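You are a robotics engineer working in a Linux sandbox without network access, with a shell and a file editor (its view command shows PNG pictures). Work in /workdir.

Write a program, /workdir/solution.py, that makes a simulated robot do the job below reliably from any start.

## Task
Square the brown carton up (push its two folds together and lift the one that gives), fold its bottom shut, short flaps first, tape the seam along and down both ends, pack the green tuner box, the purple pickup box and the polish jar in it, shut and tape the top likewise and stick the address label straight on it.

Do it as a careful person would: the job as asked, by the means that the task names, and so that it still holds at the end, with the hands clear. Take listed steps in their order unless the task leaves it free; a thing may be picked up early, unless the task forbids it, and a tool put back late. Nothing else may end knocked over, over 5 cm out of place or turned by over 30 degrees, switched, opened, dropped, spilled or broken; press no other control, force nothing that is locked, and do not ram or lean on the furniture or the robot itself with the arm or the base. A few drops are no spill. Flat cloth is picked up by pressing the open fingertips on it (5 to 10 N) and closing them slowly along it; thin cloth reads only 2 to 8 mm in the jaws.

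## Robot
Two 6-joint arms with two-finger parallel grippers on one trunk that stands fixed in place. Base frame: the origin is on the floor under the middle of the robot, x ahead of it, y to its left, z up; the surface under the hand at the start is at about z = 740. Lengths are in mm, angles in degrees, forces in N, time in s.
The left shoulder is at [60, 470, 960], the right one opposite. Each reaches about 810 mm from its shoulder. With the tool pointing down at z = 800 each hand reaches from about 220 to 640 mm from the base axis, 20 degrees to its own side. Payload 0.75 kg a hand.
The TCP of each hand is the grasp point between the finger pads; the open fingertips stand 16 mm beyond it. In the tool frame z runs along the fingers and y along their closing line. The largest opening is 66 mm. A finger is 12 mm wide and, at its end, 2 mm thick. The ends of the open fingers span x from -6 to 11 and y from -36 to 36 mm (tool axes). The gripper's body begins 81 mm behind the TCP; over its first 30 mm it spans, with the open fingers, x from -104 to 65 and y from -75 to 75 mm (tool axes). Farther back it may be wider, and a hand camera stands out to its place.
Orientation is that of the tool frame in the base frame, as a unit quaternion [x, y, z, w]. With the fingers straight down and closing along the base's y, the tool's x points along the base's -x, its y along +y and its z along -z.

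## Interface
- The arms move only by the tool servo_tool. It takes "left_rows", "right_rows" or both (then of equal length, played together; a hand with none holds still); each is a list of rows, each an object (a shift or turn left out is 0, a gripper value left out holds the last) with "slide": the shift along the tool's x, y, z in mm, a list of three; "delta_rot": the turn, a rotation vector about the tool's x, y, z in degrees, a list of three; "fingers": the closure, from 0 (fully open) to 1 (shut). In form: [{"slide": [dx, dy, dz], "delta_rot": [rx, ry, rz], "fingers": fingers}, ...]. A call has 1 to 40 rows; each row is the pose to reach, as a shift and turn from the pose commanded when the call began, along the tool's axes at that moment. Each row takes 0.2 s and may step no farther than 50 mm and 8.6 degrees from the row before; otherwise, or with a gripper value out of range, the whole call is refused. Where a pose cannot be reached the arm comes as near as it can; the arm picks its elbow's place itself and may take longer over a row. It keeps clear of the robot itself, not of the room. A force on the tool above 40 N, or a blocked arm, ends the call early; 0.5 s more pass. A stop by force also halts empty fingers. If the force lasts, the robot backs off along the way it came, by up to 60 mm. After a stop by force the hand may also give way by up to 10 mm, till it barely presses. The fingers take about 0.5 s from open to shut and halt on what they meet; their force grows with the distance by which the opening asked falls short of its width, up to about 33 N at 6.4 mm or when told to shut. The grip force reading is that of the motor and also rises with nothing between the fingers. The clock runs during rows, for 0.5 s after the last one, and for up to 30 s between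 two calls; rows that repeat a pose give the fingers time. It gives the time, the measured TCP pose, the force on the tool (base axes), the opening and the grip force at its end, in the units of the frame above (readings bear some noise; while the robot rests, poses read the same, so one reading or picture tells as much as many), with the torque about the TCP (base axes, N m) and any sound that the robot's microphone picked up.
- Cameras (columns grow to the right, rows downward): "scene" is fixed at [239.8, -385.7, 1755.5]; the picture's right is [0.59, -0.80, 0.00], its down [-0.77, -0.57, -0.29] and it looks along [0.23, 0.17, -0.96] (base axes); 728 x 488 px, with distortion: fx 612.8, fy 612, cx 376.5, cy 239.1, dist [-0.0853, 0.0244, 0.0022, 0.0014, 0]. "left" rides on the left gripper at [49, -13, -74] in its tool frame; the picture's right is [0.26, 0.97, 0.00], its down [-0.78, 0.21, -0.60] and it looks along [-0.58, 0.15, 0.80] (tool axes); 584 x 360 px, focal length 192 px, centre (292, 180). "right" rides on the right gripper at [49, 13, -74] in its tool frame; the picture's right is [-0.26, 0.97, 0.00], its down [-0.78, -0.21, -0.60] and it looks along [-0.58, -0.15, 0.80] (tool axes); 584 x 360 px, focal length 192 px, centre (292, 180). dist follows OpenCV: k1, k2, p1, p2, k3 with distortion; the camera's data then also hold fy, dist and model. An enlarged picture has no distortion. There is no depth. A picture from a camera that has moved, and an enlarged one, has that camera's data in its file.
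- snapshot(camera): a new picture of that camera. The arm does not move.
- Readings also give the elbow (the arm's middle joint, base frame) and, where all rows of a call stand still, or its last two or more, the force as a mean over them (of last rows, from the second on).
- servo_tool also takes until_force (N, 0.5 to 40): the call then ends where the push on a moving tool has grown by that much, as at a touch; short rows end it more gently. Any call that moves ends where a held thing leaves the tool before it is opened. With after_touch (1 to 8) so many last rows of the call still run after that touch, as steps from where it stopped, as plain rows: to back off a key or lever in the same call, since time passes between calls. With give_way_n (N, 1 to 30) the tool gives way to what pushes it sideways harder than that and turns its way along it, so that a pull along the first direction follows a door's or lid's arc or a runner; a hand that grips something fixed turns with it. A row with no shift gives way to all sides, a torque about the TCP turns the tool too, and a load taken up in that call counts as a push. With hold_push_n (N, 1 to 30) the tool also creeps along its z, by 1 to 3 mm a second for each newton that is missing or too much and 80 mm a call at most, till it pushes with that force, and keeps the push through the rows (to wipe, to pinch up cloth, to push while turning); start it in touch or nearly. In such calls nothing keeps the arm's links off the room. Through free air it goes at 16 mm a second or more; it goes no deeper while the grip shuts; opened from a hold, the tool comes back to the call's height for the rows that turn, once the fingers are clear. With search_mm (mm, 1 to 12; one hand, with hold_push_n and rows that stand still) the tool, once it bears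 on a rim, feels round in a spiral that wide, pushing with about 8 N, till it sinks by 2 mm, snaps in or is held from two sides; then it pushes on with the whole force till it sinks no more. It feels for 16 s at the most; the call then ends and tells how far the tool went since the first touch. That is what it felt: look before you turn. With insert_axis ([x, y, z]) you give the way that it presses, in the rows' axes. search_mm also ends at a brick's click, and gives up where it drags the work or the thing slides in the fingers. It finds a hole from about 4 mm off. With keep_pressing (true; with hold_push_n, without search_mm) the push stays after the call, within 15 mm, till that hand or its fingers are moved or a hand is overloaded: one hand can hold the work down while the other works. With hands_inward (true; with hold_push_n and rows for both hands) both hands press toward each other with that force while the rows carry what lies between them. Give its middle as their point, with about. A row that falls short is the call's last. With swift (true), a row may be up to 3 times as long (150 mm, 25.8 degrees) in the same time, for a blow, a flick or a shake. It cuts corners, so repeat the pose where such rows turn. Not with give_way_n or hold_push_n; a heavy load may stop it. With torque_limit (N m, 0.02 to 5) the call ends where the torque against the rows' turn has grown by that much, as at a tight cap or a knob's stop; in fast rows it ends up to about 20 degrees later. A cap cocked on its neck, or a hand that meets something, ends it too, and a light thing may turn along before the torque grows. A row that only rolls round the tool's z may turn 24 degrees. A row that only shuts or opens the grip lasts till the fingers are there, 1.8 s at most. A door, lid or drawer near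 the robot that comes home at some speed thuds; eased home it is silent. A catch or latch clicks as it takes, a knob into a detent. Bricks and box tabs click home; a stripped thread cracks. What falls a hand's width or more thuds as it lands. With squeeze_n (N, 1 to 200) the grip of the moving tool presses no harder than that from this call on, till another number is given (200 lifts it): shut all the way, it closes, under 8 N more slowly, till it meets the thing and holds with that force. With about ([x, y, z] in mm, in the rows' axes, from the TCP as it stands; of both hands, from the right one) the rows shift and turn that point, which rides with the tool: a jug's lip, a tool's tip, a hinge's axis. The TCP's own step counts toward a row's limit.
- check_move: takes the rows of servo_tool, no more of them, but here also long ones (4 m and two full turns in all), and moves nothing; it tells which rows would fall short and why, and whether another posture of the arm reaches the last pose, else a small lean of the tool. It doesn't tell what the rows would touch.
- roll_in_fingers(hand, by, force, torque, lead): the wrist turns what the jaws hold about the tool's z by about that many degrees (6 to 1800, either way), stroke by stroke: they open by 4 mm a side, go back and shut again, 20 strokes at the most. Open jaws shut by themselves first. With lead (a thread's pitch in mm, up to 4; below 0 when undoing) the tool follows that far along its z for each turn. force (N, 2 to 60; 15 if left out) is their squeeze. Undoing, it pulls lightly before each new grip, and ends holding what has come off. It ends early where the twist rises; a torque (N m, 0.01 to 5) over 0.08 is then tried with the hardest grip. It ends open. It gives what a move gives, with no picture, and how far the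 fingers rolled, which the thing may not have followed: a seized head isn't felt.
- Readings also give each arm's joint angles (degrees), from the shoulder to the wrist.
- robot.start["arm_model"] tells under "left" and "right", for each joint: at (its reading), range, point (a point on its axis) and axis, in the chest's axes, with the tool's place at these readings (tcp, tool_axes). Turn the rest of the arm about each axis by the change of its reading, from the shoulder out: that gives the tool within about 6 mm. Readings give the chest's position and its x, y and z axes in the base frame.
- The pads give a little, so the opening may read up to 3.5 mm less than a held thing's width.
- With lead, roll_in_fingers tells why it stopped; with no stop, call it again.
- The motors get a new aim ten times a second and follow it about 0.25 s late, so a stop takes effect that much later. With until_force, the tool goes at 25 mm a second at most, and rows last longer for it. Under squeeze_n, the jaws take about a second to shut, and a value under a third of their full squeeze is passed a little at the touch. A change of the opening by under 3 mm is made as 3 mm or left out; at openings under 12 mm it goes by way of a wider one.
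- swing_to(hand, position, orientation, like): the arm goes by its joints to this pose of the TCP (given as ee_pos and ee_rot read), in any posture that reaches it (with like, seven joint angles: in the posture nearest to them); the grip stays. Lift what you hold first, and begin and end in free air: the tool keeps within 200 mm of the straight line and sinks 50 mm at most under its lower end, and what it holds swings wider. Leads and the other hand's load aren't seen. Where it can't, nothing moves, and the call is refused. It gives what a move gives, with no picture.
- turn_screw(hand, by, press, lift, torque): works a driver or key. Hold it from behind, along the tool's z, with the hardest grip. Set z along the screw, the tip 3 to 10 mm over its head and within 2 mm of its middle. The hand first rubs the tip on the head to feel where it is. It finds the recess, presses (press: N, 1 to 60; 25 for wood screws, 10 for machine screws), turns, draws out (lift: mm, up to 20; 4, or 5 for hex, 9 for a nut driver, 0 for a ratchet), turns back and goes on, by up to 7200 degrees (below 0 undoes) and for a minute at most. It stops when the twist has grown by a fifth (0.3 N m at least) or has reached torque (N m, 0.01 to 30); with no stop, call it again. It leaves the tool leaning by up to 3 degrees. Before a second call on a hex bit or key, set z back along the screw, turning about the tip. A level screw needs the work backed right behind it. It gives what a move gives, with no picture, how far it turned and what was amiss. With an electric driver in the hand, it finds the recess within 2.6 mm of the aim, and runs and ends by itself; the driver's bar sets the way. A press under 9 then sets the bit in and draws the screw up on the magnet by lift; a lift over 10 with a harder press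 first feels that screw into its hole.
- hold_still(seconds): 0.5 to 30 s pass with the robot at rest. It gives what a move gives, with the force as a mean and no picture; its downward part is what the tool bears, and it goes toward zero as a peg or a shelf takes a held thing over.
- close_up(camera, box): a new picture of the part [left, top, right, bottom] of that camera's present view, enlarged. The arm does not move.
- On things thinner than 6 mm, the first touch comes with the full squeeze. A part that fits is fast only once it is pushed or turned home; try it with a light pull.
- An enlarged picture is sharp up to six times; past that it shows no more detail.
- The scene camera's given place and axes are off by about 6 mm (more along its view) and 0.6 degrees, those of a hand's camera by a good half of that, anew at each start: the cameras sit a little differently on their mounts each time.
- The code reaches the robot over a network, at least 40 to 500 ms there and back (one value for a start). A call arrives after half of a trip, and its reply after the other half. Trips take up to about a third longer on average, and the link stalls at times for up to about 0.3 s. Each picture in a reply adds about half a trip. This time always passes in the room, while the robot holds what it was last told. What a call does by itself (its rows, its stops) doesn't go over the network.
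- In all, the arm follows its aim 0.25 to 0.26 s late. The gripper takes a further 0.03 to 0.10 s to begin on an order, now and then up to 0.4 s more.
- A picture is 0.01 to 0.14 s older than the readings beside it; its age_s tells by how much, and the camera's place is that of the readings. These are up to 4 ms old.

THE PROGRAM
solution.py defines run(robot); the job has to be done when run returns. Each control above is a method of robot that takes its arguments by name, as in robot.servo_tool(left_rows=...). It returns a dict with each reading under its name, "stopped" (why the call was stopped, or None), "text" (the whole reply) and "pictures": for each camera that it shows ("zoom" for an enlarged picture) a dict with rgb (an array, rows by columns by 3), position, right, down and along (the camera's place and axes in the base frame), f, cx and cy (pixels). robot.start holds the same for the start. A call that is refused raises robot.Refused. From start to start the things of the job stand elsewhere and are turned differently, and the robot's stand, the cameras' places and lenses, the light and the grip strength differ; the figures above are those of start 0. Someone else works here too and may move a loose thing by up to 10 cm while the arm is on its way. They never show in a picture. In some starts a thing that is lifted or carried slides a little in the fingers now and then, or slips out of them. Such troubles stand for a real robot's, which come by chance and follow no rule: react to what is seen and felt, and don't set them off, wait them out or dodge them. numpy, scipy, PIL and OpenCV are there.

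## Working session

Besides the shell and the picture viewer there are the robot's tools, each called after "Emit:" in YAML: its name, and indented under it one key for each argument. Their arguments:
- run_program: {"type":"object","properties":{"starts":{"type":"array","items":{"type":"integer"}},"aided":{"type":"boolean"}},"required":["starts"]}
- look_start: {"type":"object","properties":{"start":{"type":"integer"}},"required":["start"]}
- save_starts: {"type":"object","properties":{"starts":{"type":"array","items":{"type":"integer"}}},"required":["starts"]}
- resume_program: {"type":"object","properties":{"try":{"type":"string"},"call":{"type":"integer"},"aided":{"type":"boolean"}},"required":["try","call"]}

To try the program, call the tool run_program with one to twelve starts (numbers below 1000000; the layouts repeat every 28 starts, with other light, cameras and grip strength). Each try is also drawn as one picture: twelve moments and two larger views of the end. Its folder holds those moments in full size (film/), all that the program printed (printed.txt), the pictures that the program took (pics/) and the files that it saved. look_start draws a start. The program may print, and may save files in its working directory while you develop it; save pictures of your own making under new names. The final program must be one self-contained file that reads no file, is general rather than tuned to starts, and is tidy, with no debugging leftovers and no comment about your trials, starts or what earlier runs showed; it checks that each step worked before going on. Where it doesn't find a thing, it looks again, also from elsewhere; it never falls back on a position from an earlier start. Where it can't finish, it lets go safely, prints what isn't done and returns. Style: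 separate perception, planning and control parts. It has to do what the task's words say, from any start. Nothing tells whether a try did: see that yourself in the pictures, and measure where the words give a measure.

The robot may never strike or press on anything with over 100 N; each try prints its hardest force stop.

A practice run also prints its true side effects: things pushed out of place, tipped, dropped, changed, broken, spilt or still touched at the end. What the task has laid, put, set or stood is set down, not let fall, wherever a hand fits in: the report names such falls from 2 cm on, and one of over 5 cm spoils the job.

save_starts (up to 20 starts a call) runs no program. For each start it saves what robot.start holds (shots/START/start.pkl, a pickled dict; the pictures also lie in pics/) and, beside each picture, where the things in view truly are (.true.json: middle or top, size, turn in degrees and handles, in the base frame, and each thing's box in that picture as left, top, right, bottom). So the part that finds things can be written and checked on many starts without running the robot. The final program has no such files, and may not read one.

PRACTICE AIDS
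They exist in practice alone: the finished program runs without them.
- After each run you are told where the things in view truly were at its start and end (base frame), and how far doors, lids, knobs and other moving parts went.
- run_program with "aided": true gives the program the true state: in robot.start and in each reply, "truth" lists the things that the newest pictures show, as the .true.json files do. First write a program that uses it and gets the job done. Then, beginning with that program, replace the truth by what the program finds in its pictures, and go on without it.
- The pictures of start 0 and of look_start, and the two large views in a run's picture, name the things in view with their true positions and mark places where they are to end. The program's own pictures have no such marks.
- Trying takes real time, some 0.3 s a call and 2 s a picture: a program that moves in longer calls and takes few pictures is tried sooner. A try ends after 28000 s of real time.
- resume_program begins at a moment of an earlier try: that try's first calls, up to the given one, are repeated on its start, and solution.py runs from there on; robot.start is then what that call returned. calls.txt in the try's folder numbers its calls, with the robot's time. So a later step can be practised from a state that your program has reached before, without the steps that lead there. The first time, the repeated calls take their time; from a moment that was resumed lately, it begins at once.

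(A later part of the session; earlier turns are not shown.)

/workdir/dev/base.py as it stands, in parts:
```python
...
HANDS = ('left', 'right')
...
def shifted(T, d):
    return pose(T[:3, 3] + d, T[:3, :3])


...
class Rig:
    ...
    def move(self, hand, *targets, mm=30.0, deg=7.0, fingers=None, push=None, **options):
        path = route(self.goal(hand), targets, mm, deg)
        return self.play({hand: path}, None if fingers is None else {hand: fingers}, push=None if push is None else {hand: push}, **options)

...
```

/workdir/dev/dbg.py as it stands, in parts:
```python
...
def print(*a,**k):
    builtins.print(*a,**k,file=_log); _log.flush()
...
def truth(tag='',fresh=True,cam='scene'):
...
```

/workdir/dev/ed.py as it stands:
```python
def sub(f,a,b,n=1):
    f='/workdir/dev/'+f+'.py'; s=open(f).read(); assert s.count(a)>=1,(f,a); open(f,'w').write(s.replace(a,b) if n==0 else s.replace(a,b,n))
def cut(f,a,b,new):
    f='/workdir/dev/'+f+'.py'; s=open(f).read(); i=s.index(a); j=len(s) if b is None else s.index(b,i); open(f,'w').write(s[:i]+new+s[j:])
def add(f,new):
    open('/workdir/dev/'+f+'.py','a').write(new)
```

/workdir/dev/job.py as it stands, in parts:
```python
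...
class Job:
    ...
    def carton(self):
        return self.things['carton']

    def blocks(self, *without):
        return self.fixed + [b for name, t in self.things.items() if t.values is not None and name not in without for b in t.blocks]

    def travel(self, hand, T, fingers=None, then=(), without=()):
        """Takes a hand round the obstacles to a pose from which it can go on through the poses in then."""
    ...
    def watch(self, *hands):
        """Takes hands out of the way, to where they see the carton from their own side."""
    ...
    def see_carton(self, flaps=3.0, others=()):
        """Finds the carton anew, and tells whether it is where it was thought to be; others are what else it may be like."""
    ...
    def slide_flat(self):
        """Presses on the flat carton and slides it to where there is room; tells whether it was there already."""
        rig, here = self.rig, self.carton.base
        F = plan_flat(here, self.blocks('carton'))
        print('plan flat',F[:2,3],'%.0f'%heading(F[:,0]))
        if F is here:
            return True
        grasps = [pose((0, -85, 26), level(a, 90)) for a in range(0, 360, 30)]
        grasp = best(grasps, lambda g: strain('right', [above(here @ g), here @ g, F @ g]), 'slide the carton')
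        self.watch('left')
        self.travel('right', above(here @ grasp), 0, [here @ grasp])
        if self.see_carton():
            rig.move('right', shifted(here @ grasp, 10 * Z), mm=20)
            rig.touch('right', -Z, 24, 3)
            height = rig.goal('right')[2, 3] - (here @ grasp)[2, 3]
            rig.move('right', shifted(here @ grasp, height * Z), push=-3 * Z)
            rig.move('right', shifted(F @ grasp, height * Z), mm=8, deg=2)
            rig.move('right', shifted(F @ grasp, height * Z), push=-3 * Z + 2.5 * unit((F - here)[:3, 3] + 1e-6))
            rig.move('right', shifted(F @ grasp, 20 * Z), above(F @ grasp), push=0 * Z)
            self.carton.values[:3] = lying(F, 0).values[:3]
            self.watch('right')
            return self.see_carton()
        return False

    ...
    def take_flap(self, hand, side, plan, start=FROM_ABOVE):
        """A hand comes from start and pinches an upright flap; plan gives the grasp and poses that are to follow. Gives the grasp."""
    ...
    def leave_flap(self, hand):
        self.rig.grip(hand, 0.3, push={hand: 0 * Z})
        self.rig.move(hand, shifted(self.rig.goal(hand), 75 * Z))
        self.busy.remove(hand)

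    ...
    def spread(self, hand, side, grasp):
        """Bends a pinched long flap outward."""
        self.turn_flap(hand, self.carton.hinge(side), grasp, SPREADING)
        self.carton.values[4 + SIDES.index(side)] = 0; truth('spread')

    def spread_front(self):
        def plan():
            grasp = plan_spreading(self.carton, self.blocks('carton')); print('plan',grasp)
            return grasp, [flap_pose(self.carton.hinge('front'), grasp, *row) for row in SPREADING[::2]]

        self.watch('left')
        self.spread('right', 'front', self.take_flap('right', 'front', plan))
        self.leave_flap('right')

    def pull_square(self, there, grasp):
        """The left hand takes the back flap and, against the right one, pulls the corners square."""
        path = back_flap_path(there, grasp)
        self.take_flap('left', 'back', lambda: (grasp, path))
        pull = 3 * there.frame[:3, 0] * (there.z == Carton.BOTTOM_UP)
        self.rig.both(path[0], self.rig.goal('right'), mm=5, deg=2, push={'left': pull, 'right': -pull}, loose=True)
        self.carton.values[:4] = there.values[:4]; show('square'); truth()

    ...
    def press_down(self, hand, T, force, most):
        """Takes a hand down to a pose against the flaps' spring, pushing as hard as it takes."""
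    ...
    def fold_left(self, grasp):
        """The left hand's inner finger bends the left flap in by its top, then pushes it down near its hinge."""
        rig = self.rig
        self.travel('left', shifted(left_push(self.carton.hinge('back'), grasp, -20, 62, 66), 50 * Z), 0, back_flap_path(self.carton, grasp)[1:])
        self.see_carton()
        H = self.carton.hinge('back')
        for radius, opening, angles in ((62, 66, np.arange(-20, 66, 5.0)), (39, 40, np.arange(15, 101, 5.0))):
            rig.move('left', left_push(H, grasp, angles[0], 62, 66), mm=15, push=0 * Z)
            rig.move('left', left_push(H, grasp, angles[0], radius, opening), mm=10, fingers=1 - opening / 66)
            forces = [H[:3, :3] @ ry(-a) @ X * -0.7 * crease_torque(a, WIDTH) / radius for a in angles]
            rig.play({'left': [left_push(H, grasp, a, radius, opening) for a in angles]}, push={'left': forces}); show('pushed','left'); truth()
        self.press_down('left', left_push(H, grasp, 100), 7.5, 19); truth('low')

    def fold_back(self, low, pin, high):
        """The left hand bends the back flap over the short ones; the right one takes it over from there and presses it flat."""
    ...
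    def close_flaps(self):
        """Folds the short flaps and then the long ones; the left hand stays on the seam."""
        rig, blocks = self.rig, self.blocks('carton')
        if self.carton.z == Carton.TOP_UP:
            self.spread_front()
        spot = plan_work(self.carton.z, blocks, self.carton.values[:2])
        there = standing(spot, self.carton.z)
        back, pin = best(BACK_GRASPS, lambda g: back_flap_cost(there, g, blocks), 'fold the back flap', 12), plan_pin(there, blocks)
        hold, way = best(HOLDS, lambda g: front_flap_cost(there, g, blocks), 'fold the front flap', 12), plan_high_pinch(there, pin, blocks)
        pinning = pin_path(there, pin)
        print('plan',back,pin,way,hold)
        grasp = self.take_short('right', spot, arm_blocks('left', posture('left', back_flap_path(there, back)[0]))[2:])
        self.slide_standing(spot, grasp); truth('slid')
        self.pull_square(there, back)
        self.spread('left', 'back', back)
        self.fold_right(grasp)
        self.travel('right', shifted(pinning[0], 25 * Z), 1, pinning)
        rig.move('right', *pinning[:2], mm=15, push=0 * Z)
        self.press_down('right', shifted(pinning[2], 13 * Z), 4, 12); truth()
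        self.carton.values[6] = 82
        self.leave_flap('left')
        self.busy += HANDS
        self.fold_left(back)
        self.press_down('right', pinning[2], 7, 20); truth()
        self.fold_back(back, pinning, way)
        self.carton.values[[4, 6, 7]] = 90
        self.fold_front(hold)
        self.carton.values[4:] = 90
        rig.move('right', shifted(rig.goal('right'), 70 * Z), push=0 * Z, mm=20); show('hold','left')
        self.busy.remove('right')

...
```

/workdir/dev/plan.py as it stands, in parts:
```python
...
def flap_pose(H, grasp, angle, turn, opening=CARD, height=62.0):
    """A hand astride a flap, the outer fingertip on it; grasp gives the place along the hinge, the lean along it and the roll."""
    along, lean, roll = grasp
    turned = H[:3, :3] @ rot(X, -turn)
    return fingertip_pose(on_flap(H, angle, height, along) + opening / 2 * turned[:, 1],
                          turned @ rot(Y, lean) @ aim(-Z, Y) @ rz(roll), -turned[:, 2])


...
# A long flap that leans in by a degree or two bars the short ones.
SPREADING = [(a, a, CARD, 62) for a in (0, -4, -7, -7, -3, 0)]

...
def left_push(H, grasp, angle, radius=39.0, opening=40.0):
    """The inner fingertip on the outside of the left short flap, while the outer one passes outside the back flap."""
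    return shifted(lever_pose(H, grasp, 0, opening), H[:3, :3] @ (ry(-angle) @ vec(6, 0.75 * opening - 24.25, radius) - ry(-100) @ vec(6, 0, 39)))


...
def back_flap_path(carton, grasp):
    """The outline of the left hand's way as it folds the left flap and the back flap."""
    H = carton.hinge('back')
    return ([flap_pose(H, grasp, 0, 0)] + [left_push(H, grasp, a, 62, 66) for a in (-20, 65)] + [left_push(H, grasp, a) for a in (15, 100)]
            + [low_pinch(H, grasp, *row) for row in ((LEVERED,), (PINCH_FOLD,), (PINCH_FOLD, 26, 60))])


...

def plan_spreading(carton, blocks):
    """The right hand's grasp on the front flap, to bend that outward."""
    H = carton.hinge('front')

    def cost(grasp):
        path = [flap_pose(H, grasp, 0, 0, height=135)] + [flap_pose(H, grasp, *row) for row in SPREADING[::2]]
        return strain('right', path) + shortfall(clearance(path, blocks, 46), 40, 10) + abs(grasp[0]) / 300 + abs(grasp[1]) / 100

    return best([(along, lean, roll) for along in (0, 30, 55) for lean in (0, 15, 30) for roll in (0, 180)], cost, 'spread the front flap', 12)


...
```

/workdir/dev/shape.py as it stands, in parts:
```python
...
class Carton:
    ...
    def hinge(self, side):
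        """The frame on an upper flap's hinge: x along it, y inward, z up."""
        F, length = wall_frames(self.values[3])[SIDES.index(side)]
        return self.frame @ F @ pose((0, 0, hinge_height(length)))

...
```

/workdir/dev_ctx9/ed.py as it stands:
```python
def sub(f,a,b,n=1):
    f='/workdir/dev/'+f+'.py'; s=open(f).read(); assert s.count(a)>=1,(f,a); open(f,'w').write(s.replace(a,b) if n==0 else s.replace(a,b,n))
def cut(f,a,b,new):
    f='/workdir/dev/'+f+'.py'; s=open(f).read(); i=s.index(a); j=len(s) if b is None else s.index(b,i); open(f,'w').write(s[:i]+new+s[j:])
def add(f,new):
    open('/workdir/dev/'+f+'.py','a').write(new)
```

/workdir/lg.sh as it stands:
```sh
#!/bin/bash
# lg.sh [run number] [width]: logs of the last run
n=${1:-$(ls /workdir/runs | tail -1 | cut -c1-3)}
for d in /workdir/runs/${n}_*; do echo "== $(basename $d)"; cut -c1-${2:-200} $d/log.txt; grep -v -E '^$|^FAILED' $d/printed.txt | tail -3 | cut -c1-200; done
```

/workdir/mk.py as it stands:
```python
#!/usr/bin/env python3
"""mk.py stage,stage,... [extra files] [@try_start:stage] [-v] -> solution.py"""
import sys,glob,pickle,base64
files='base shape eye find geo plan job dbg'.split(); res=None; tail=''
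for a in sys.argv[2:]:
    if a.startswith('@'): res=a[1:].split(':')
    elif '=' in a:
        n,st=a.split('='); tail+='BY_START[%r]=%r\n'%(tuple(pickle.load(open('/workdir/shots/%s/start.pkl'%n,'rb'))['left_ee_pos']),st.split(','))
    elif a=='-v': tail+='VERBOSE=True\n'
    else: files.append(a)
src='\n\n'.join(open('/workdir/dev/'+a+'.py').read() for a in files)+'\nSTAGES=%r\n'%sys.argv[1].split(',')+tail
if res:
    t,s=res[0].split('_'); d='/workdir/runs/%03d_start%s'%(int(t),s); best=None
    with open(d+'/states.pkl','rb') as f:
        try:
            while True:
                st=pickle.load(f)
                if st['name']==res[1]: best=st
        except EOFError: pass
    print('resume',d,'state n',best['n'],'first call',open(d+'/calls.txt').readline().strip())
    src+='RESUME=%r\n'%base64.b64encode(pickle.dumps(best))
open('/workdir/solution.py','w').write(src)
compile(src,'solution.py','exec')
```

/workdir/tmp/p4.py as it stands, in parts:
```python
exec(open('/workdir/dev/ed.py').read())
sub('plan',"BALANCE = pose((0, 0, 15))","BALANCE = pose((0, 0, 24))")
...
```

Emit:
resume_program:
  try: "069_start32"
  call: 281
  aided: true

```text
start 32: the program ran to its end; ended at 745 s after 187 calls; force stops 0; side effects: parts carton left top is still touched; parts carton back top is still touched; parts carton right top is still touched; parts carton front top is still touched; picture: runs/073_start32/film.png
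truly, at the start (base frame, mm): brown carton middle [445.0, -115.0, 742.0], turned -90.0 degrees; green tuner box middle [444.0, 108.0, 757.0], turned 102.0 degrees; brown carton inside top [400.0, -115.0, 828.0], turned -90.0 degrees; purple pickup box middle [332.0, 126.0, 759.0], turned 155.0 degrees; polish jar middle [353.0, 249.0, 761.0], turned -56.0 degrees; address label middle [516.0, 125.0, 815.0], turned -90.0 degrees; brown carton front bottom flap middle [351.0, -115.0, 742.0], turned to 0.0 degrees (shut 90.0, open 0.0); brown carton left bottom flap middle [355.0, -80.0, 749.0], turned to 0.0 degrees (shut 90.0, open 0.0); brown carton left wall middle [445.0, -80.0, 749.0], turned to 2.0 degrees (shut 90.0, open 0.0); brown carton back bottom flap middle [351.0, -285.0, 752.0], turned to 0.0 degrees (shut 90.0, open 0.0); brown carton back wall middle [445.0, -285.0, 752.0], turned to 178.0 degrees (shut 90.0, open 0.0); brown carton front top flap middle [539.0, -115.0, 742.0], turned to 0.0 degrees (shut 90.0, open 0.0); brown carton left top flap middle [535.0, -80.0, 749.0], turned to 0.0 degrees (shut 90.0, open 0.0); brown carton back top flap middle [539.0, -285.0, 752.0], turned to 0.0 degrees (shut 90.0, open 0.0); label feeder middle [576.0, 125.0, 777.0], turned -90.0 degrees; leaflet middle [784.0, -200.0, 873.0], turned -90.0 degrees
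truly, at the end (base frame, mm): brown carton middle [550.0, -164.0, 792.0], turned -60.0 degrees; green tuner box middle [450.0, -170.0, 764.0], turned -61.0 degrees; purple pickup box middle [451.0, -170.0, 800.0], turned 119.0 degrees; polish jar middle [505.0, -263.0, 768.0], turned 163.0 degrees; address label middle [516.0, 125.0, 815.0], turned -90.0 degrees; brown carton right top flap middle [515.0, -280.0, 833.0], turned to 98.5 degrees (shut 90.0, open 0.0); brown carton right wall middle [537.0, -316.0, 792.0], turned to 87.9 degrees (shut 90.0, open 0.0); brown carton front top flap middle [549.0, -165.0, 886.0], turned to 1.9 degrees (shut 90.0, open 0.0); brown carton left top flap middle [421.0, -114.0, 881.0], turned to 14.2 degrees (shut 90.0, open 0.0); brown carton right bottom flap middle [514.0, -279.0, 745.0], turned to 89.7 degrees (shut 90.0, open 0.0); brown carton front bottom flap middle [513.0, -186.0, 742.0], turned to 90.0 degrees (shut 90.0, open 0.0); brown carton back top flap middle [404.0, -255.0, 886.0], turned to 2.5 degrees (shut 90.0, open 0.0); brown carton back bottom flap middle [440.0, -235.0, 742.0], turned to 90.0 degrees (shut 90.0, open 0.0); brown carton back wall middle [403.0, -256.0, 792.0], turned to 92.1 degrees (shut 90.0, open 0.0); brown carton left wall middle [415.0, -105.0, 792.0], turned to 87.9 degrees (shut 90.0, open 0.0); brown carton left bottom flap middle [438.0, -141.0, 745.0], turned to 89.7 degrees (shut 90.0, open 0.0)
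truly, parts that move: brown carton front bottom flap turns from 90 (shut) to 0 (open) degrees: 0 at the start, 0 to 90.2 on the way, 90 at the end; brown carton left bottom flap turns from 90 (shut) to 0 (open) degrees: 0 at the start, 0 to 90 on the way, 89.7 at the end; brown carton left wall turns from 90 (shut) to 0 (open) degrees: 2 at the start, 2 to 88 on the way, 87.9 at the end; brown carton back bottom flap turns from 90 (shut) to 0 (open) degrees: 0 at the start, 0 to 90.3 on the way, 90 at the end; brown carton back wall turns from 90 (shut) to 0 (open) degrees: 178 at the start, 92 to 178 on the way, 92.1 at the end; brown carton front top flap turns from 90 (shut) to 0 (open) degrees: 0 at the start, 0 to 3.9 on the way, 1.9 at the end; brown carton left top flap turns from 90 (shut) to 0 (open) degrees: 0 at the start, -1.2 to 14.6 on the way, 14.2 at the end; brown carton back top flap turns from 90 (shut) to 0 (open) degrees: 0 at the start, -0.7 to 2.5 on the way, 2.5 at the end
FAILED close_flaps Trouble('the left hand cannot reach')
```

```bash
cd /workdir; ./lg.sh 073 170 | grep -v -E "plan pack|^\[put|^   in "
```

```text
== 073_start32
plan (430, -140, 12) {'left': (10, 20, 180), 'right': (50, 12, 0)}
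   see #286 0.76 430,-163,46,87,90,89,90,89 err 2,-11,-1,-1
[held] #289 t=488 | L 341,-78,860 lag -1,0,-2 F -15,20,5 w 66 | R 524,-256,852 lag 1,1,0 F 17,-9,-5 w 66 q 12,57,45,33,102,56
     ~  C 372,-215,876 y-40.0 t90; wall 88; Blrfb 90,90,90,90; Tlrfb -1,0,-,1
  held 21 C 343,-151,879 -75.0 90 | -17 lag 1,1,-4 F -10,19,6 | -29 lag 2,-1,-1 F 16,-13,-8
  held 29 C 343,-150,972 -75.0 90 | -17 lag 0,0,-1 F 6,4,-7 | -29 lag 1,-1,1 F 14,-10,-8
  held 61 C 504,-114,925 -79.0 90 | 20 lag 5,2,-3 F -13,19,4 | 28 lag -1,0,0 F 17,-12,-8
  held 73 C 503,-116,816 -79.0 90 | 31 lag 2,3,-4 F -12,21,4 | 38 lag 1,0,-2 F -8,-16,4
  held 22 C 503,-116,808 -79.0 90 | 31 lag 2,2,-4 F -10,21,5 | 38 lag 0,0,-2 F -9,-16,5
  held 14 C 503,-116,800 -79.0 90 | 31 lag 2,2,-4 F -12,23,7 | 38 lag 0,0,-2 F -2,-17,5
  held 7 C 503,-116,797 -79.0 90 | 30 lag 1,3,-7 F -10,21,6 | 33 lag 0,1,-1 F -8,-18,6
  held 1 C 501,-114,794 -79.0 90 | 25 lag 2,3,-5 F -10,21,6 | 31 lag 1,1,-2 F -7,-16,6
  held -4 C 502,-114,792 -79.0 90 | 22 lag 2,3,-6 F -10,21,7 | 29 lag 1,0,-3 F -10,-16,8
   see #316 0.93 420,-138,10,91,0,2,1,4 err 7,-13,-1,3
     ~ turn_over done #317 t=527 cpu 5: C 501,-111,792 y-79.0 t90; wall 87; Blrfb 89,-,-,-; Tlrfb 0,0,3,0
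plan work (440, -180, 44) 1.2
   see #322 0.92 420,-137,10,92,0,2,-1,4 err 7,-13,-1,4
   see #330 0.95 440,-175,41,92,1,2,-2,4 err 8,-11,-1,4
     ~ move_to_work done #331 t=551 cpu 8: C 500,-107,792 y-48.0 t90; wall 87; Blrfb -,89,90,90; Tlrfb 0,0,3,0
   see #342 0.95 440,-175,41,92,1,1,-2,4 err 8,-12,-1,4
   see #359 0.86 441,-175,41,92,1,0,-2,4 err 8,-11,-1,5
   see #376 0.85 440,-176,41,93,1,0,-2,4 err 8,-12,-1,5
     ~ pack done #383 t=637 cpu 2: C 500,-107,792 y-48.0 t90; wall 87; Blrfb 89,89,90,90; Tlrfb 0,0,3,0
plan (0, 0, 0)
   see #388 0.97 440,-175,41,93,1,1,-1,4 err 8,-11,-1,5
     ~ spread C 497,-111,792 y-48.0 t90; wall 87; Blrfb 89,89,90,90; Tlrfb 0,0,3,0
plan work (440, -180, 44) 1.1
plan (90, 45, 180) (-83, 40, 0, 42, 180) (-97, -60, 180, -18) (-97, -38, 0, 0)
   see #399 0.92 438,-179,41,92,0,0,-2,4 err 9,-11,-1,5
     ~ slid C 499,-109,792 y-47.0 t90; wall 87; Blrfb 89,89,90,90; Tlrfb 0,0,3,0
   see #407 0.83 441,-177,42,93,0,2,-1,4 err 8,-10,-2,5
[square] #410 t=674 | L 446,-58,917 lag 0,-2,-3 F -11,16,2 w 2 | R 540,-256,905 lag 0,3,0 F -7,-5,-1 w 2
     ~  C 500,-110,792 y-46.0 t90; wall 87; Blrfb 89,89,90,90; Tlrfb 0,1,2,0
     ~ spread C 500,-111,792 y-46.0 t90; wall 87; Blrfb 89,89,90,90; Tlrfb 0,1,1,0
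[short] #414 t=681 | R 483,-192,834 lag -2,0,-3 F 0,2,8 w 55
     ~  C 500,-111,792 y-46.0 t90; wall 87; Blrfb 89,89,90,90; Tlrfb 0,99,1,0
[press 4] #419 t=692 | R 469,-268,851 lag 0,1,-2 F 4,1,8 w 0
     ~  C 500,-112,792 y-46.0 t90; wall 87; Blrfb 89,89,90,90; Tlrfb 0,80,1,0
   see #426 0.91 445,-183,43,91,1,3,82,2 err 10,-11,-1,4
[pushed] #429 t=703 | L 451,-75,872 lag 1,-4,4 F -12,16,1 w 66
     ~  C 552,-153,792 y-62.0 t90; wall 87; Blrfb 89,89,90,90; Tlrfb 10,87,1,0
[pushed] #433 t=710 | L 444,-57,828 lag 3,-7,15 F -6,8,2 w 40
     ~  C 552,-153,792 y-62.0 t90; wall 87; Blrfb 89,89,90,90; Tlrfb 3,88,1,0
[press 8] #435 t=711 | L 444,-57,827 lag 3,-7,15 F -8,10,2 w 40
     ~ low C 552,-153,792 y-62.0 t90; wall 87; Blrfb 89,89,90,90; Tlrfb 3,88,1,0
[press 7] #437 t=712 | R 469,-271,834 lag -1,4,3 F 4,1,7 w 0
     ~  C 552,-153,792 y-62.0 t90; wall 87; Blrfb 89,89,90,90; Tlrfb 3,98,1,0
[24] #439 t=714 | L 438,-63,832 lag 3,-6,15 F -6,12,3 w 22
     ~  C 552,-153,792 y-62.0 t90; wall 87; Blrfb 89,89,90,90; Tlrfb 3,99,1,0
[56] #441 t=717 | L 441,-65,844 lag 2,-3,7 F -6,15,5 w 0 q 70,56,64,-79,56,45
     ~  C 552,-153,792 y-62.0 t90; wall 87; Blrfb 89,89,90,90; Tlrfb 3,99,1,0
     ~ unpinned C 552,-153,792 y-62.0 t90; wall 87; Blrfb 89,89,90,90; Tlrfb 3,57,1,0
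[taken] #447 t=724 | L 441,-66,845 lag 2,-2,6 F -3,9,3 w 0 q 70,56,63,-79,56,45 | R 539,-225,885 lag 0,1,-1 F 22,1,-5 w 0
     ~  C 552,-152,792 y-62.0 t90; wall 87; Blrfb 89,89,90,90; Tlrfb 3,61,1,0
[handed] #449 t=727 | L 390,-59,878 lag 0,-1,-1 F 6,-14,-6 w 26 | R 537,-225,883 lag 0,-1,-2 F 9,2,-3 w 0
     ~  C 552,-153,792 y-62.0 t90; wall 87; Blrfb 89,89,90,90; Tlrfb 3,62,1,0
[flat] #451 t=731 | R 505,-248,843 lag 2,5,8 F -22,-4,8 w 48 q 7,56,59,51,99,71
     ~  C 550,-158,792 y-64.0 t90; wall 87; Blrfb 89,89,90,90; Tlrfb 3,96,1,0
[press 13] #453 t=732 | R 506,-248,843 lag 2,5,8 F -20,-4,9 w 48 q 7,56,58,51,99,71
[flat] #454 t=734 | R 526,-238,830 lag 3,4,15 F 22,3,-3 w 0 q 7,56,60,54,91,60
     ~  C 550,-158,792 y-64.0 t90; wall 87; Blrfb 89,89,90,90; Tlrfb 3,100,2,0
[press 13] #456 t=735 | R 526,-238,830 lag 3,4,15 F 22,3,-4 w 0 q 7,56,60,54,91,60
   see #461 0.71 478,-208,25,92,90,1,90,90 err 9,-14,-1,4
   see #465 0.58 0.58 476,-207,25,92,90,1,90,90 err 7,-13,-1,4
unreachable left None
FAILED close_flaps #467 Trouble('the left hand cannot reach') play:265 < flatten:1994 < fold_front:2001 < close_flaps:2029 < run:2351
     ~ end C 550,-164,792 y-60.0 t90; wall 87; Blrfb 89,89,90,90; Tlrfb 14,98,1,2
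[end] #468 t=745 | L 355,-170,917 lag 7,4,-4 F -10,14,1 w 3 q 65,51,41,2,49,0 | R 528,-242,832 lag 1,8,13 F 8,-1,-3 w 0 q 7,56,60,54,91,60
```

```bash
cd /workdir; cat > tmp/p5.py <<'E'
exec(open('/workdir/dev/ed.py').read())
sub('plan',"for a in (0, -4, -7, -7, -3, 0)]","for a in (0, -6, -12, -12, -6, -1)]")
sub('plan','''def plan_spreading(carton, blocks):
    """The right hand's grasp on the front flap, to bend that outward."""''','''def plan_front_pinch(carton, blocks):
    """The right hand's grasp on the upright front flap."""''')
sub('plan',"'spread the front flap'","'take the front flap'")
cut('job',"    def spread_front(self","    def pull_square","""    def take_front(self):
        def plan():
            grasp = plan_front_pinch(self.carton, self.blocks('carton'))
            return grasp, [flap_pose(self.carton.hinge('front'), grasp, *row) for row in SPREADING[::2]]

        return self.take_flap('right', 'front', plan)

""")
sub('job',"            self.spread_front()\n","""            self.watch('left')
            self.spread('right', 'front', self.take_front())
            self.leave_flap('right')
""")
cut('job',"        self.travel('right', shifted(pinning[0], 25 * Z), 1, pinning)","        self.fold_back(back","""        self.take_front()
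        self.leave_flap('left')
        self.fold_left(back)
        self.leave_flap('right')
        self.travel('right', shifted(pinning[0], 25 * Z), 1, pinning)
        self.busy += HANDS
        rig.move('right', *pinning[:2], mm=15, push=0 * Z)
        self.press_down('right', pinning[2], 7, 20); truth()
""")
sub('job',"""        self.see_carton()
        H = self.carton.hinge('back')
        for radius""","""        self.see_carton()
        H, self.carton.values[4] = self.carton.hinge('back'), 100
        for radius""")
sub('job',"""        self.travel('left', shifted(left_push(self.carton.hinge('back'), grasp, -20, 62, 66), 50 * Z), 0, back_flap_path(self.carton, grasp)[1:])
""","""        self.travel('left', shifted(left_push(self.carton.hinge('back'), grasp, -20, 62, 66), 50 * Z), 0, back_flap_path(self.carton, grasp)[1:])
""")
E
python3 tmp/p5.py;  ./mk.py close_flaps,tape,label @73_32:pack
```

```text
resume /workdir/runs/073_start32 state n 383 first call 1 2.2 s servo_tool
```

Emit:
resume_program:
  try: "073_start32"
  call: 383
  aided: true

```text
start 32: the program ran to its end; ended at 918 s after 195 calls; force stops 0; side effects: none; picture: runs/074_start32/film.png
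truly, at the start (base frame, mm): brown carton middle [445.0, -115.0, 742.0], turned -90.0 degrees; green tuner box middle [444.0, 108.0, 757.0], turned 102.0 degrees; brown carton inside top [400.0, -115.0, 828.0], turned -90.0 degrees; purple pickup box middle [332.0, 126.0, 759.0], turned 155.0 degrees; polish jar middle [353.0, 249.0, 761.0], turned -56.0 degrees; address label middle [516.0, 125.0, 815.0], turned -90.0 degrees; brown carton front bottom flap middle [351.0, -115.0, 742.0], turned to 0.0 degrees (shut 90.0, open 0.0); brown carton left bottom flap middle [355.0, -80.0, 749.0], turned to 0.0 degrees (shut 90.0, open 0.0); brown carton left wall middle [445.0, -80.0, 749.0], turned to 2.0 degrees (shut 90.0, open 0.0); brown carton back bottom flap middle [351.0, -285.0, 752.0], turned to 0.0 degrees (shut 90.0, open 0.0); brown carton back wall middle [445.0, -285.0, 752.0], turned to 178.0 degrees (shut 90.0, open 0.0); brown carton front top flap middle [539.0, -115.0, 742.0], turned to 0.0 degrees (shut 90.0, open 0.0); brown carton left top flap middle [535.0, -80.0, 749.0], turned to 0.0 degrees (shut 90.0, open 0.0); brown carton back top flap middle [539.0, -285.0, 752.0], turned to 0.0 degrees (shut 90.0, open 0.0); label feeder middle [576.0, 125.0, 777.0], turned -90.0 degrees; leaflet middle [784.0, -200.0, 873.0], turned -90.0 degrees
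truly, at the end (base frame, mm): brown carton middle [494.0, -105.0, 792.0], turned -43.0 degrees; address label middle [457.0, -132.0, 845.0], turned -133.0 degrees; brown carton left top flap middle [380.0, -115.0, 839.0], turned to 90.0 degrees (shut 90.0, open 0.0); brown carton front top flap middle [464.0, -136.0, 843.0], turned to 90.2 degrees (shut 90.0, open 0.0); brown carton left wall middle [348.0, -86.0, 792.0], turned to 88.0 degrees (shut 90.0, open 0.0); brown carton back top flap middle [408.0, -204.0, 843.0], turned to 90.0 degrees (shut 90.0, open 0.0); brown carton right top flap middle [492.0, -225.0, 839.0], turned to 90.0 degrees (shut 90.0, open 0.0); brown carton back wall middle [379.0, -235.0, 792.0], turned to 92.0 degrees (shut 90.0, open 0.0); label feeder middle [576.0, 125.0, 777.0], turned -90.0 degrees; leaflet middle [784.0, -200.0, 873.0], turned -90.0 degrees; red tape gun middle [477.0, -542.0, 769.0], turned 8.0 degrees
truly, parts that move: brown carton front bottom flap turns from 90 (shut) to 0 (open) degrees: 0 at the start, 0 to 90.2 on the way, 90 at the end; brown carton left bottom flap turns from 90 (shut) to 0 (open) degrees: 0 at the start, 0 to 90 on the way, 89.7 at the end; brown carton left wall turns from 90 (shut) to 0 (open) degrees: 2 at the start, 2 to 88 on the way, 88 at the end; brown carton back bottom flap turns from 90 (shut) to 0 (open) degrees: 0 at the start, 0 to 90.3 on the way, 90 at the end; brown carton back wall turns from 90 (shut) to 0 (open) degrees: 178 at the start, 92 to 178 on the way, 92 at the end; brown carton front top flap turns from 90 (shut) to 0 (open) degrees: 0 at the start, -0.5 to 90.3 on the way, 90.2 at the end; brown carton left top flap turns from 90 (shut) to 0 (open) degrees: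 0 at the start, -1.2 to 102.5 on the way, 90 at the end; brown carton back top flap turns from 90 (shut) to 0 (open) degrees: 0 at the start, -0.5 to 90.3 on the way, 90 at the end
```

```bash
cd /workdir; ./lg.sh 074 170 | sed 's/Blrfb 89,89,90,90; //'
```

```text
== 074_start32
   see #388 0.97 441,-175,41,93,1,1,-1,4 err 8,-11,-1,5
     ~ spread C 497,-113,792 y-48.0 t90; wall 87; Tlrfb 0,0,3,0
plan work (440, -180, 44) 1.1
plan (90, 45, 180) (-83, 40, 0, 42, 180) (-97, -60, 180, -18) (-97, -38, 0, 0)
   see #399 0.92 437,-180,41,92,0,0,-2,4 err 8,-10,-1,5
     ~ slid C 499,-110,792 y-46.0 t90; wall 87; Tlrfb 0,0,3,1
   see #407 0.82 441,-179,42,93,0,3,-1,4 err 8,-10,-2,5
[square] #410 t=674 | L 446,-59,916 lag 0,-2,-2 F -9,12,4 w 2 | R 540,-256,905 lag 0,3,0 F -8,-6,0 w 2
     ~  C 500,-110,792 y-46.0 t90; wall 87; Tlrfb 0,1,2,1
     ~ spread C 499,-110,792 y-46.0 t90; wall 87; Tlrfb 0,1,0,1
[short] #414 t=681 | R 483,-192,835 lag -2,0,-4 F 1,1,9 w 55
     ~  C 499,-111,792 y-46.0 t90; wall 87; Tlrfb 0,98,0,1
   see #420 0.97 443,-182,43,91,0,1,50,0 err 9,-11,-1,3
   see #428 0.92 445,-182,43,91,1,2,52,1 err 10,-10,-1,3
[pushed] #431 t=703 | L 450,-79,882 lag 2,1,-6 F -10,12,5 w 66
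     ~  C 500,-112,792 y-46.0 t90; wall 88; Tlrfb 54,49,0,0
[pushed] #435 t=710 | L 448,-62,844 lag -1,-1,-1 F 1,-1,9 w 40
     ~  C 500,-112,792 y-46.0 t90; wall 88; Tlrfb 100,49,0,0
[press 8] #437 t=710 | L 448,-62,844 lag -1,-2,0 F 2,-2,8 w 40
     ~ low C 500,-112,792 y-46.0 t90; wall 87; Tlrfb 101,49,0,0
[press 7] #443 t=720 | R 468,-269,836 lag 0,2,0 F 3,2,8 w 0
     ~  C 500,-112,792 y-46.0 t90; wall 87; Tlrfb 102,100,0,0
[24] #445 t=722 | L 445,-64,849 lag -4,-4,-2 F -2,10,9 w 23
     ~  C 500,-112,792 y-46.0 t90; wall 87; Tlrfb 102,101,12,0
[56] #447 t=725 | L 440,-66,851 lag 3,-2,0 F -6,15,8 w 3
     ~  C 497,-109,792 y-44.0 t90; wall 87; Tlrfb 89,102,51,0
     ~ unpinned C 497,-110,793 y-45.0 t90; wall 87; Tlrfb 89,85,51,0
[taken] #453 t=732 | L 441,-66,852 lag 2,-1,0 F -4,10,7 w 3 q 70,55,63,-78,56,46 | R 539,-224,884 lag 0,1,0 F 16,0,-2 w 2
     ~  C 498,-110,793 y-45.0 t90; wall 87; Tlrfb 89,85,50,0
[handed] #455 t=734 | L 389,-58,879 lag 0,-1,-1 F 5,-14,-5 w 26 | R 536,-223,883 lag 1,-1,-3 F 0,2,0 w 3
     ~  C 490,-112,792 y-42.0 t90; wall 87; Tlrfb 88,85,51,0
[flat] #457 t=738 | R 508,-244,853 lag 0,2,-1 F -17,-3,14 w 48 q 7,56,58,52,99,71
     ~  C 489,-116,792 y-43.0 t90; wall 87; Tlrfb 90,90,90,0
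[press 13] #459 t=739 | R 508,-244,853 lag 0,2,-1 F -18,-4,14 w 48 q 7,56,57,52,99,72
[flat] #460 t=741 | R 530,-235,847 lag -1,3,-1 F 19,1,7 w 0 q 7,55,59,55,92,60
     ~  C 489,-115,792 y-43.0 t90; wall 87; Tlrfb 90,90,90,0
[press 13] #462 t=742 | R 530,-235,847 lag -1,3,-1 F 20,3,7 w 0 q 7,55,59,54,92,60
   see #467 0.87 436,-188,46,92,90,1,90,90 err 10,-11,-1,4
[flat] #470 t=756 | L 368,-129,853 lag 5,-1,-1 F 0,-8,20 w 48
     ~  C 490,-115,792 y-44.0 t90; wall 87; Blrfb 89,-,-,-; Tlrfb 90,90,90,90
[press 19] #472 t=757 | L 368,-129,853 lag 5,-1,-1 F 3,-10,24 w 48
[hold] #473 t=759 | L 368,-129,853 lag 5,-1,-1 F 2,-9,25 w 48
     ~ close_flaps done #474 t=759 cpu 10: C 490,-115,792 y-44.0 t90; wall 87; Blrfb 89,-,-,-; Tlrfb 90,90,90,90
   see #478 0.98 436,-188,45,92,90,90,90,90 err 10,-12,-1,4
plan (80, -68, 5.75) [130, 40, 0]
[gun] #484 t=781 | R 437,-568,857 lag 1,-1,6 F 0,0,-12 w 22
   gun err 2,-13,-1
     ~  C 490,-115,792 y-44.0 t90; wall 88; Tlrfb 90,90,90,90
    {'name': 'red tape gun', 'centre': [469.0, -538.0, 872.0], 'size': [307.0, 125.0, 58.0], 'yaw': 9.0, 'tilt': 1, 'foot_top_z': [841.0, 903.0], 'handles': [[379.0, -570
   gunfit -3,-1,-1,0,0,-1 42 1.00; -3,-1,-1,0,0,-1 42 1.00; -3,-1,-1,0,0,-1 43 1.00;
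  gun #491 -132,-1,-51 phi -34 lag -3,1,-1 F -19,-11,-9 w 22 rip
  gun #492 -134,0,-50 phi -34 lag -2,0,-3 F -23,-12,-7 w 22 
    493 heard: snap, rip, rip
  gun #493 -130,-3,1 phi -27 lag -4,2,-4 F -18,-12,-9 w 22 rip
   felt 3,0,0
  gun #494 27,4,17 phi -13 lag -4,-3,1 F -8,-11,6 w 22 rip
     ~  C 490,-115,792 y-44.0 t90; wall 88; Tlrfb 90,90,90,90
[steady] #498 t=808 | L 423,-87,855 lag 1,-1,-2 F 3,-3,18 w 0
  gun #499 100,6,12 phi 57 lag 2,-4,4 F -9,8,3 w 22 rip
     ~  C 488,-112,792 y-44.0 t90; wall 88; Tlrfb 90,90,90,90
  gun #501 105,6,12 phi 57 lag 2,-5,4 F -10,10,1 w 22 
  gun #502 109,6,11 phi 58 lag 2,-4,5 F -10,9,4 w 22 rip
  gun #503 115,6,11 phi 57 lag 1,-4,4 F -11,8,2 w 22 
  gun #504 120,6,11 phi 57 lag 2,-4,4 F -10,9,2 w 22 
  gun #505 126,6,11 phi 57 lag 1,-4,4 F -9,7,2 w 22 
  gun #506 138,10,0 phi 55 lag -2,-7,11 F -10,9,-2 w 22 
   edge 6,0,0
  gun #507 133,6,-19 phi 60 lag 5,-3,3 F -1,3,0 w 22 
   wall 6,0,0
    508 heard: rip, snap, rip
  gun #508 132,7,-53 phi 55 lag 5,-3,5 F 15,-9,-10 w 22 rip
    511 heard: snap
  gun #511 132,7,-54 phi 44 lag 4,-3,6 F 14,-9,-8 w 22 
     ~  C 488,-113,792 y-44.0 t90; wall 88; Blrfb -,-,-,90; Tlrfb 90,90,90,90
     ~ tape done #533 t=856 cpu 2: C 488,-113,792 y-44.0 t90; wall 88; Tlrfb 90,90,90,90
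plan label (0, 0, 90) 12 [26, 14] 10,-10,-1
[pinched] #544 t=871 | L 512,111,814 lag 0,0,1 F -7,7,6 w 0
[peeled] #545 t=874 | L 497,111,838 lag 1,0,3 F 6,-8,-9 w 0
[up] #550 t=876 | L 477,111,883 lag 0,1,2 F 6,-7,-7 w 0
    {'name': 'address label', 'centre': [481.0, 124.0, 877.0], 'size': [76.0, 46.0, 0.0], 'yaw': -90.0, 'tilt': 15, 'foot_top_z': [870.0, 883.0], 'n': 550}
    {'name': 'address label', 'centre': [449.0, -142.0, 859.0], 'size': [76.0, 46.0, 0.0], 'yaw': -134.0, 'tilt': 30, 'foot_top_z': [847.0, 871.0], 'n': 558}
[laid] #559 t=889 | L 444,-141,853 lag -2,-1,-3 F 1,-1,4 w 0
[left off] #566 t=903 | L 425,-120,856 lag -4,-1,-1 F 8,-12,-6 w 12 | R 453,-149,850 lag 1,2,0 F 8,3,13 w 0
    455,-148,846 -45 {'name': 'address label', 'centre': [457.0, -132.0, 845.0], 'size': [76.0, 46.0, 0.0], 'yaw': -133.0, 'tilt': 0, 'foot_top_z': [844.0, 845.0], 'n': 5
     ~ label done #578 t=918 cpu 1: C 494,-105,792 y-43.0 t90; wall 88; Tlrfb 90,90,90,90
```

```bash
cd /workdir; ls runs/074_start32/pics | grep zoom.png | tr '\n' ' '; python3 - <<'E'
import cv2,numpy as np,glob
d='/workdir/runs/074_start32/pics/'
Zs=sorted(glob.glob(d+'*_zoom.png'))
sel=[Zs[i] for i in (0,1,2,3,-2,-1)]
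ims=[cv2.resize(cv2.imread(a),(520,340)) for a in sel]
im=np.vstack([np.hstack(ims[:3]),np.hstack(ims[3:])])
cv2.imwrite('/workdir/tmp/m.jpg',(255*(im/255.)**0.75).astype(np.uint8))
E
```

```text
559_zoom.png 574_zoom.png 576_zoom.png 578_zoom.png 590_zoom.png 592_zoom.png 596_zoom.png 598_zoom.png 605_zoom.png 607_zoom.png 610_zoom.png 617_zoom.png 624_zoom.png 626_zoom.png 
```

View /workdir/tmp/m.jpg

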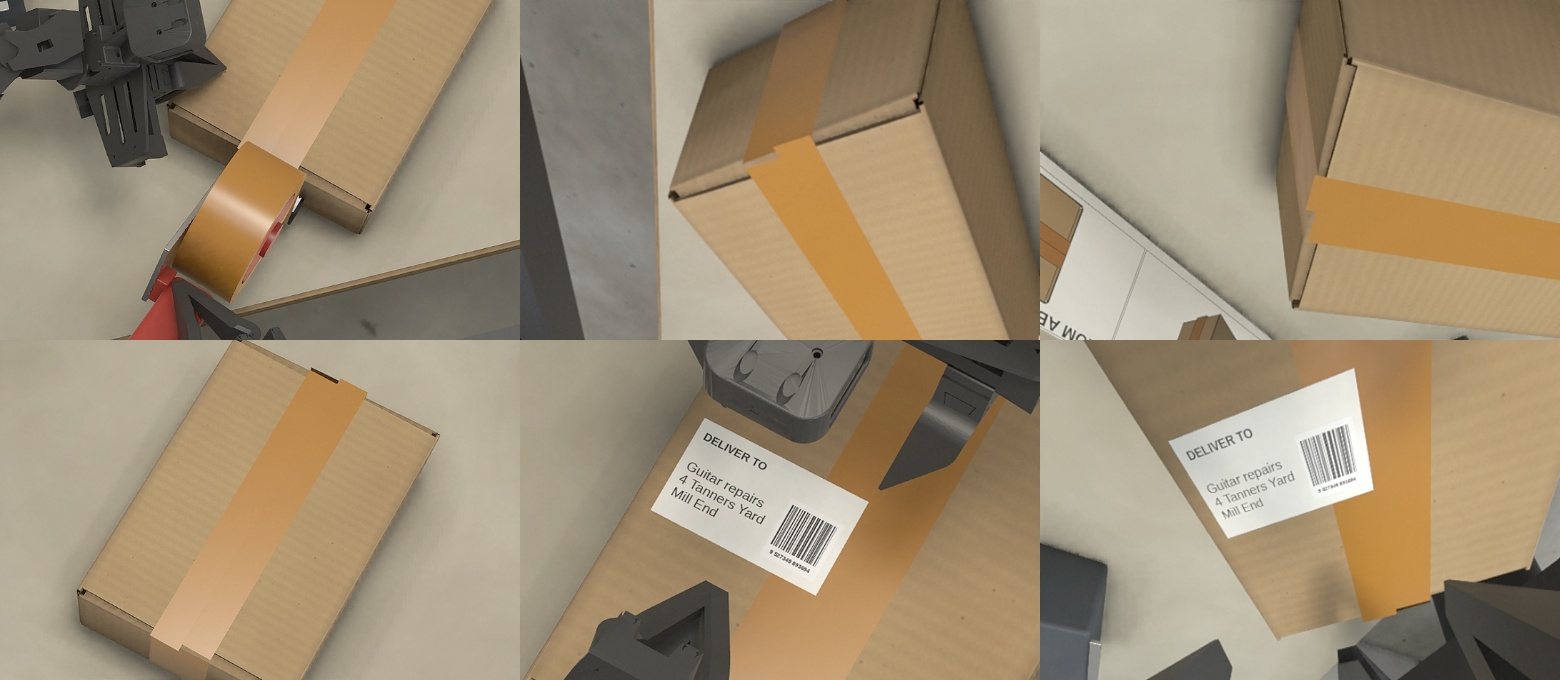

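```bash
cd /workdir; python3 - <<'E'
import cv2,numpy as np,glob
d='/workdir/runs/074_start32/pics/'
a=cv2.imread(d+'574_zoom.png'); b=cv2.imread(d+'576_zoom.png'); print(a.shape)
h,w=a.shape[:2]
def st(x):
    lab=cv2.cvtColor(cv2.GaussianBlur(x,(0,0),1),cv2.COLOR_BGR2LAB).astype(float); lab[...,1:]=128+(lab[...,1:]-128)*2.2; lab[...,0]=np.clip(lab[...,0]*1.5,0,255)
    return cv2.cvtColor(np.clip(lab,0,255).astype(np.uint8),cv2.COLOR_LAB2BGR)
A=cv2.resize(st(a[:int(h*.6),int(w*.3):int(w*.8)]),(680,500)); B=cv2.resize(st(b[:int(h*.75),int(w*.35):int(w*.7)]),(420,500))
cv2.imwrite('/workdir/tmp/m.jpg',np.hstack([A,B]))
E
grep -h -i -E "snap|rip" runs/0[4-6]*/log.txt | grep heard | sort | uniq -c | sort -rn | head -20; grep -n -i "tape" start0/*.txt start0/pics/*.true.json 2>/dev/null | head -3
```

```text
(360, 584, 3)
      1 [up] t=258 roller -125,1,-3 phi -26 lag -4,1,5 F -5,-1,-13 w 22  heard: rip
      1 [up] t=256 roller -126,2,-16 phi -26 lag -3,0,4 F -5,-1,-14 w 22  heard: rip
      1 [up] t=255 roller -129,2,0 phi -36 lag -2,0,8 F -6,0,-14 w 22  heard: rip
      1 [top] t=275 roller 121,10,14 phi -15 lag -1,-4,9 F -6,6,3 w 22  heard: rip, rip, rip
      1 [top] t=275 roller 116,13,3 phi -13 lag -2,-4,18 F -4,5,-2 w 22  heard: rip, rip, rip, snap
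      1 [top] t=272 roller 120,9,19 phi -14 lag -4,-7,2 F -7,8,2 w 22  heard: rip, rip
      1 [top] t=269 roller 30,7,19 phi -14 lag -4,-5,2 F -4,9,1 w 22  heard: rip
      1 [top] t=266 roller -28,8,18 phi -15 lag -3,-5,4 F -5,-10,11 w 22  heard: rip, rip
      1 [top] t=262 roller -31,7,19 phi -13 lag -5,-6,1 F -1,-9,6 w 22  heard: rip, rip
      1 [top] t=260 roller -81,19,-12 phi 11 lag 22,-4,29 F -16,11,-9 w 26  heard: rip
      1 [rolled] t=280 roller -61,9,9 phi -13 lag 1,-3,7 F -1,0,-2 w 23  heard: rip, rip
      1 [rolled] t=269 roller -62,5,12 phi -13 lag 2,-3,3 F -5,-10,7 w 22  heard: rip, rip
      1 [rolled] t=258 roller -71,7,17 phi 15 lag 7,-4,1 F -6,9,10 w 22  heard: rip
      1 [pressed] t=254 roller -127,2,-32 phi -26 lag -3,-1,5 F -6,-1,-14 w 22  heard: rip
      1 [pressed] t=252 roller -133,-1,-28 phi -45 lag 1,0,3 F -13,-9,-9 w 22  heard: rip
      1 [over] t=263 roller -84,6,20 phi -13 lag -5,-3,5 F -5,-10,9 w 22  heard: rip
      1 [down] t=275 roller 126,3,-28 phi 62 lag 6,0,-10 F 8,-5,9 w 22  heard: snap
      1     261 heard: snap
      1     259 heard: snap
      1     257 heard: snap
```

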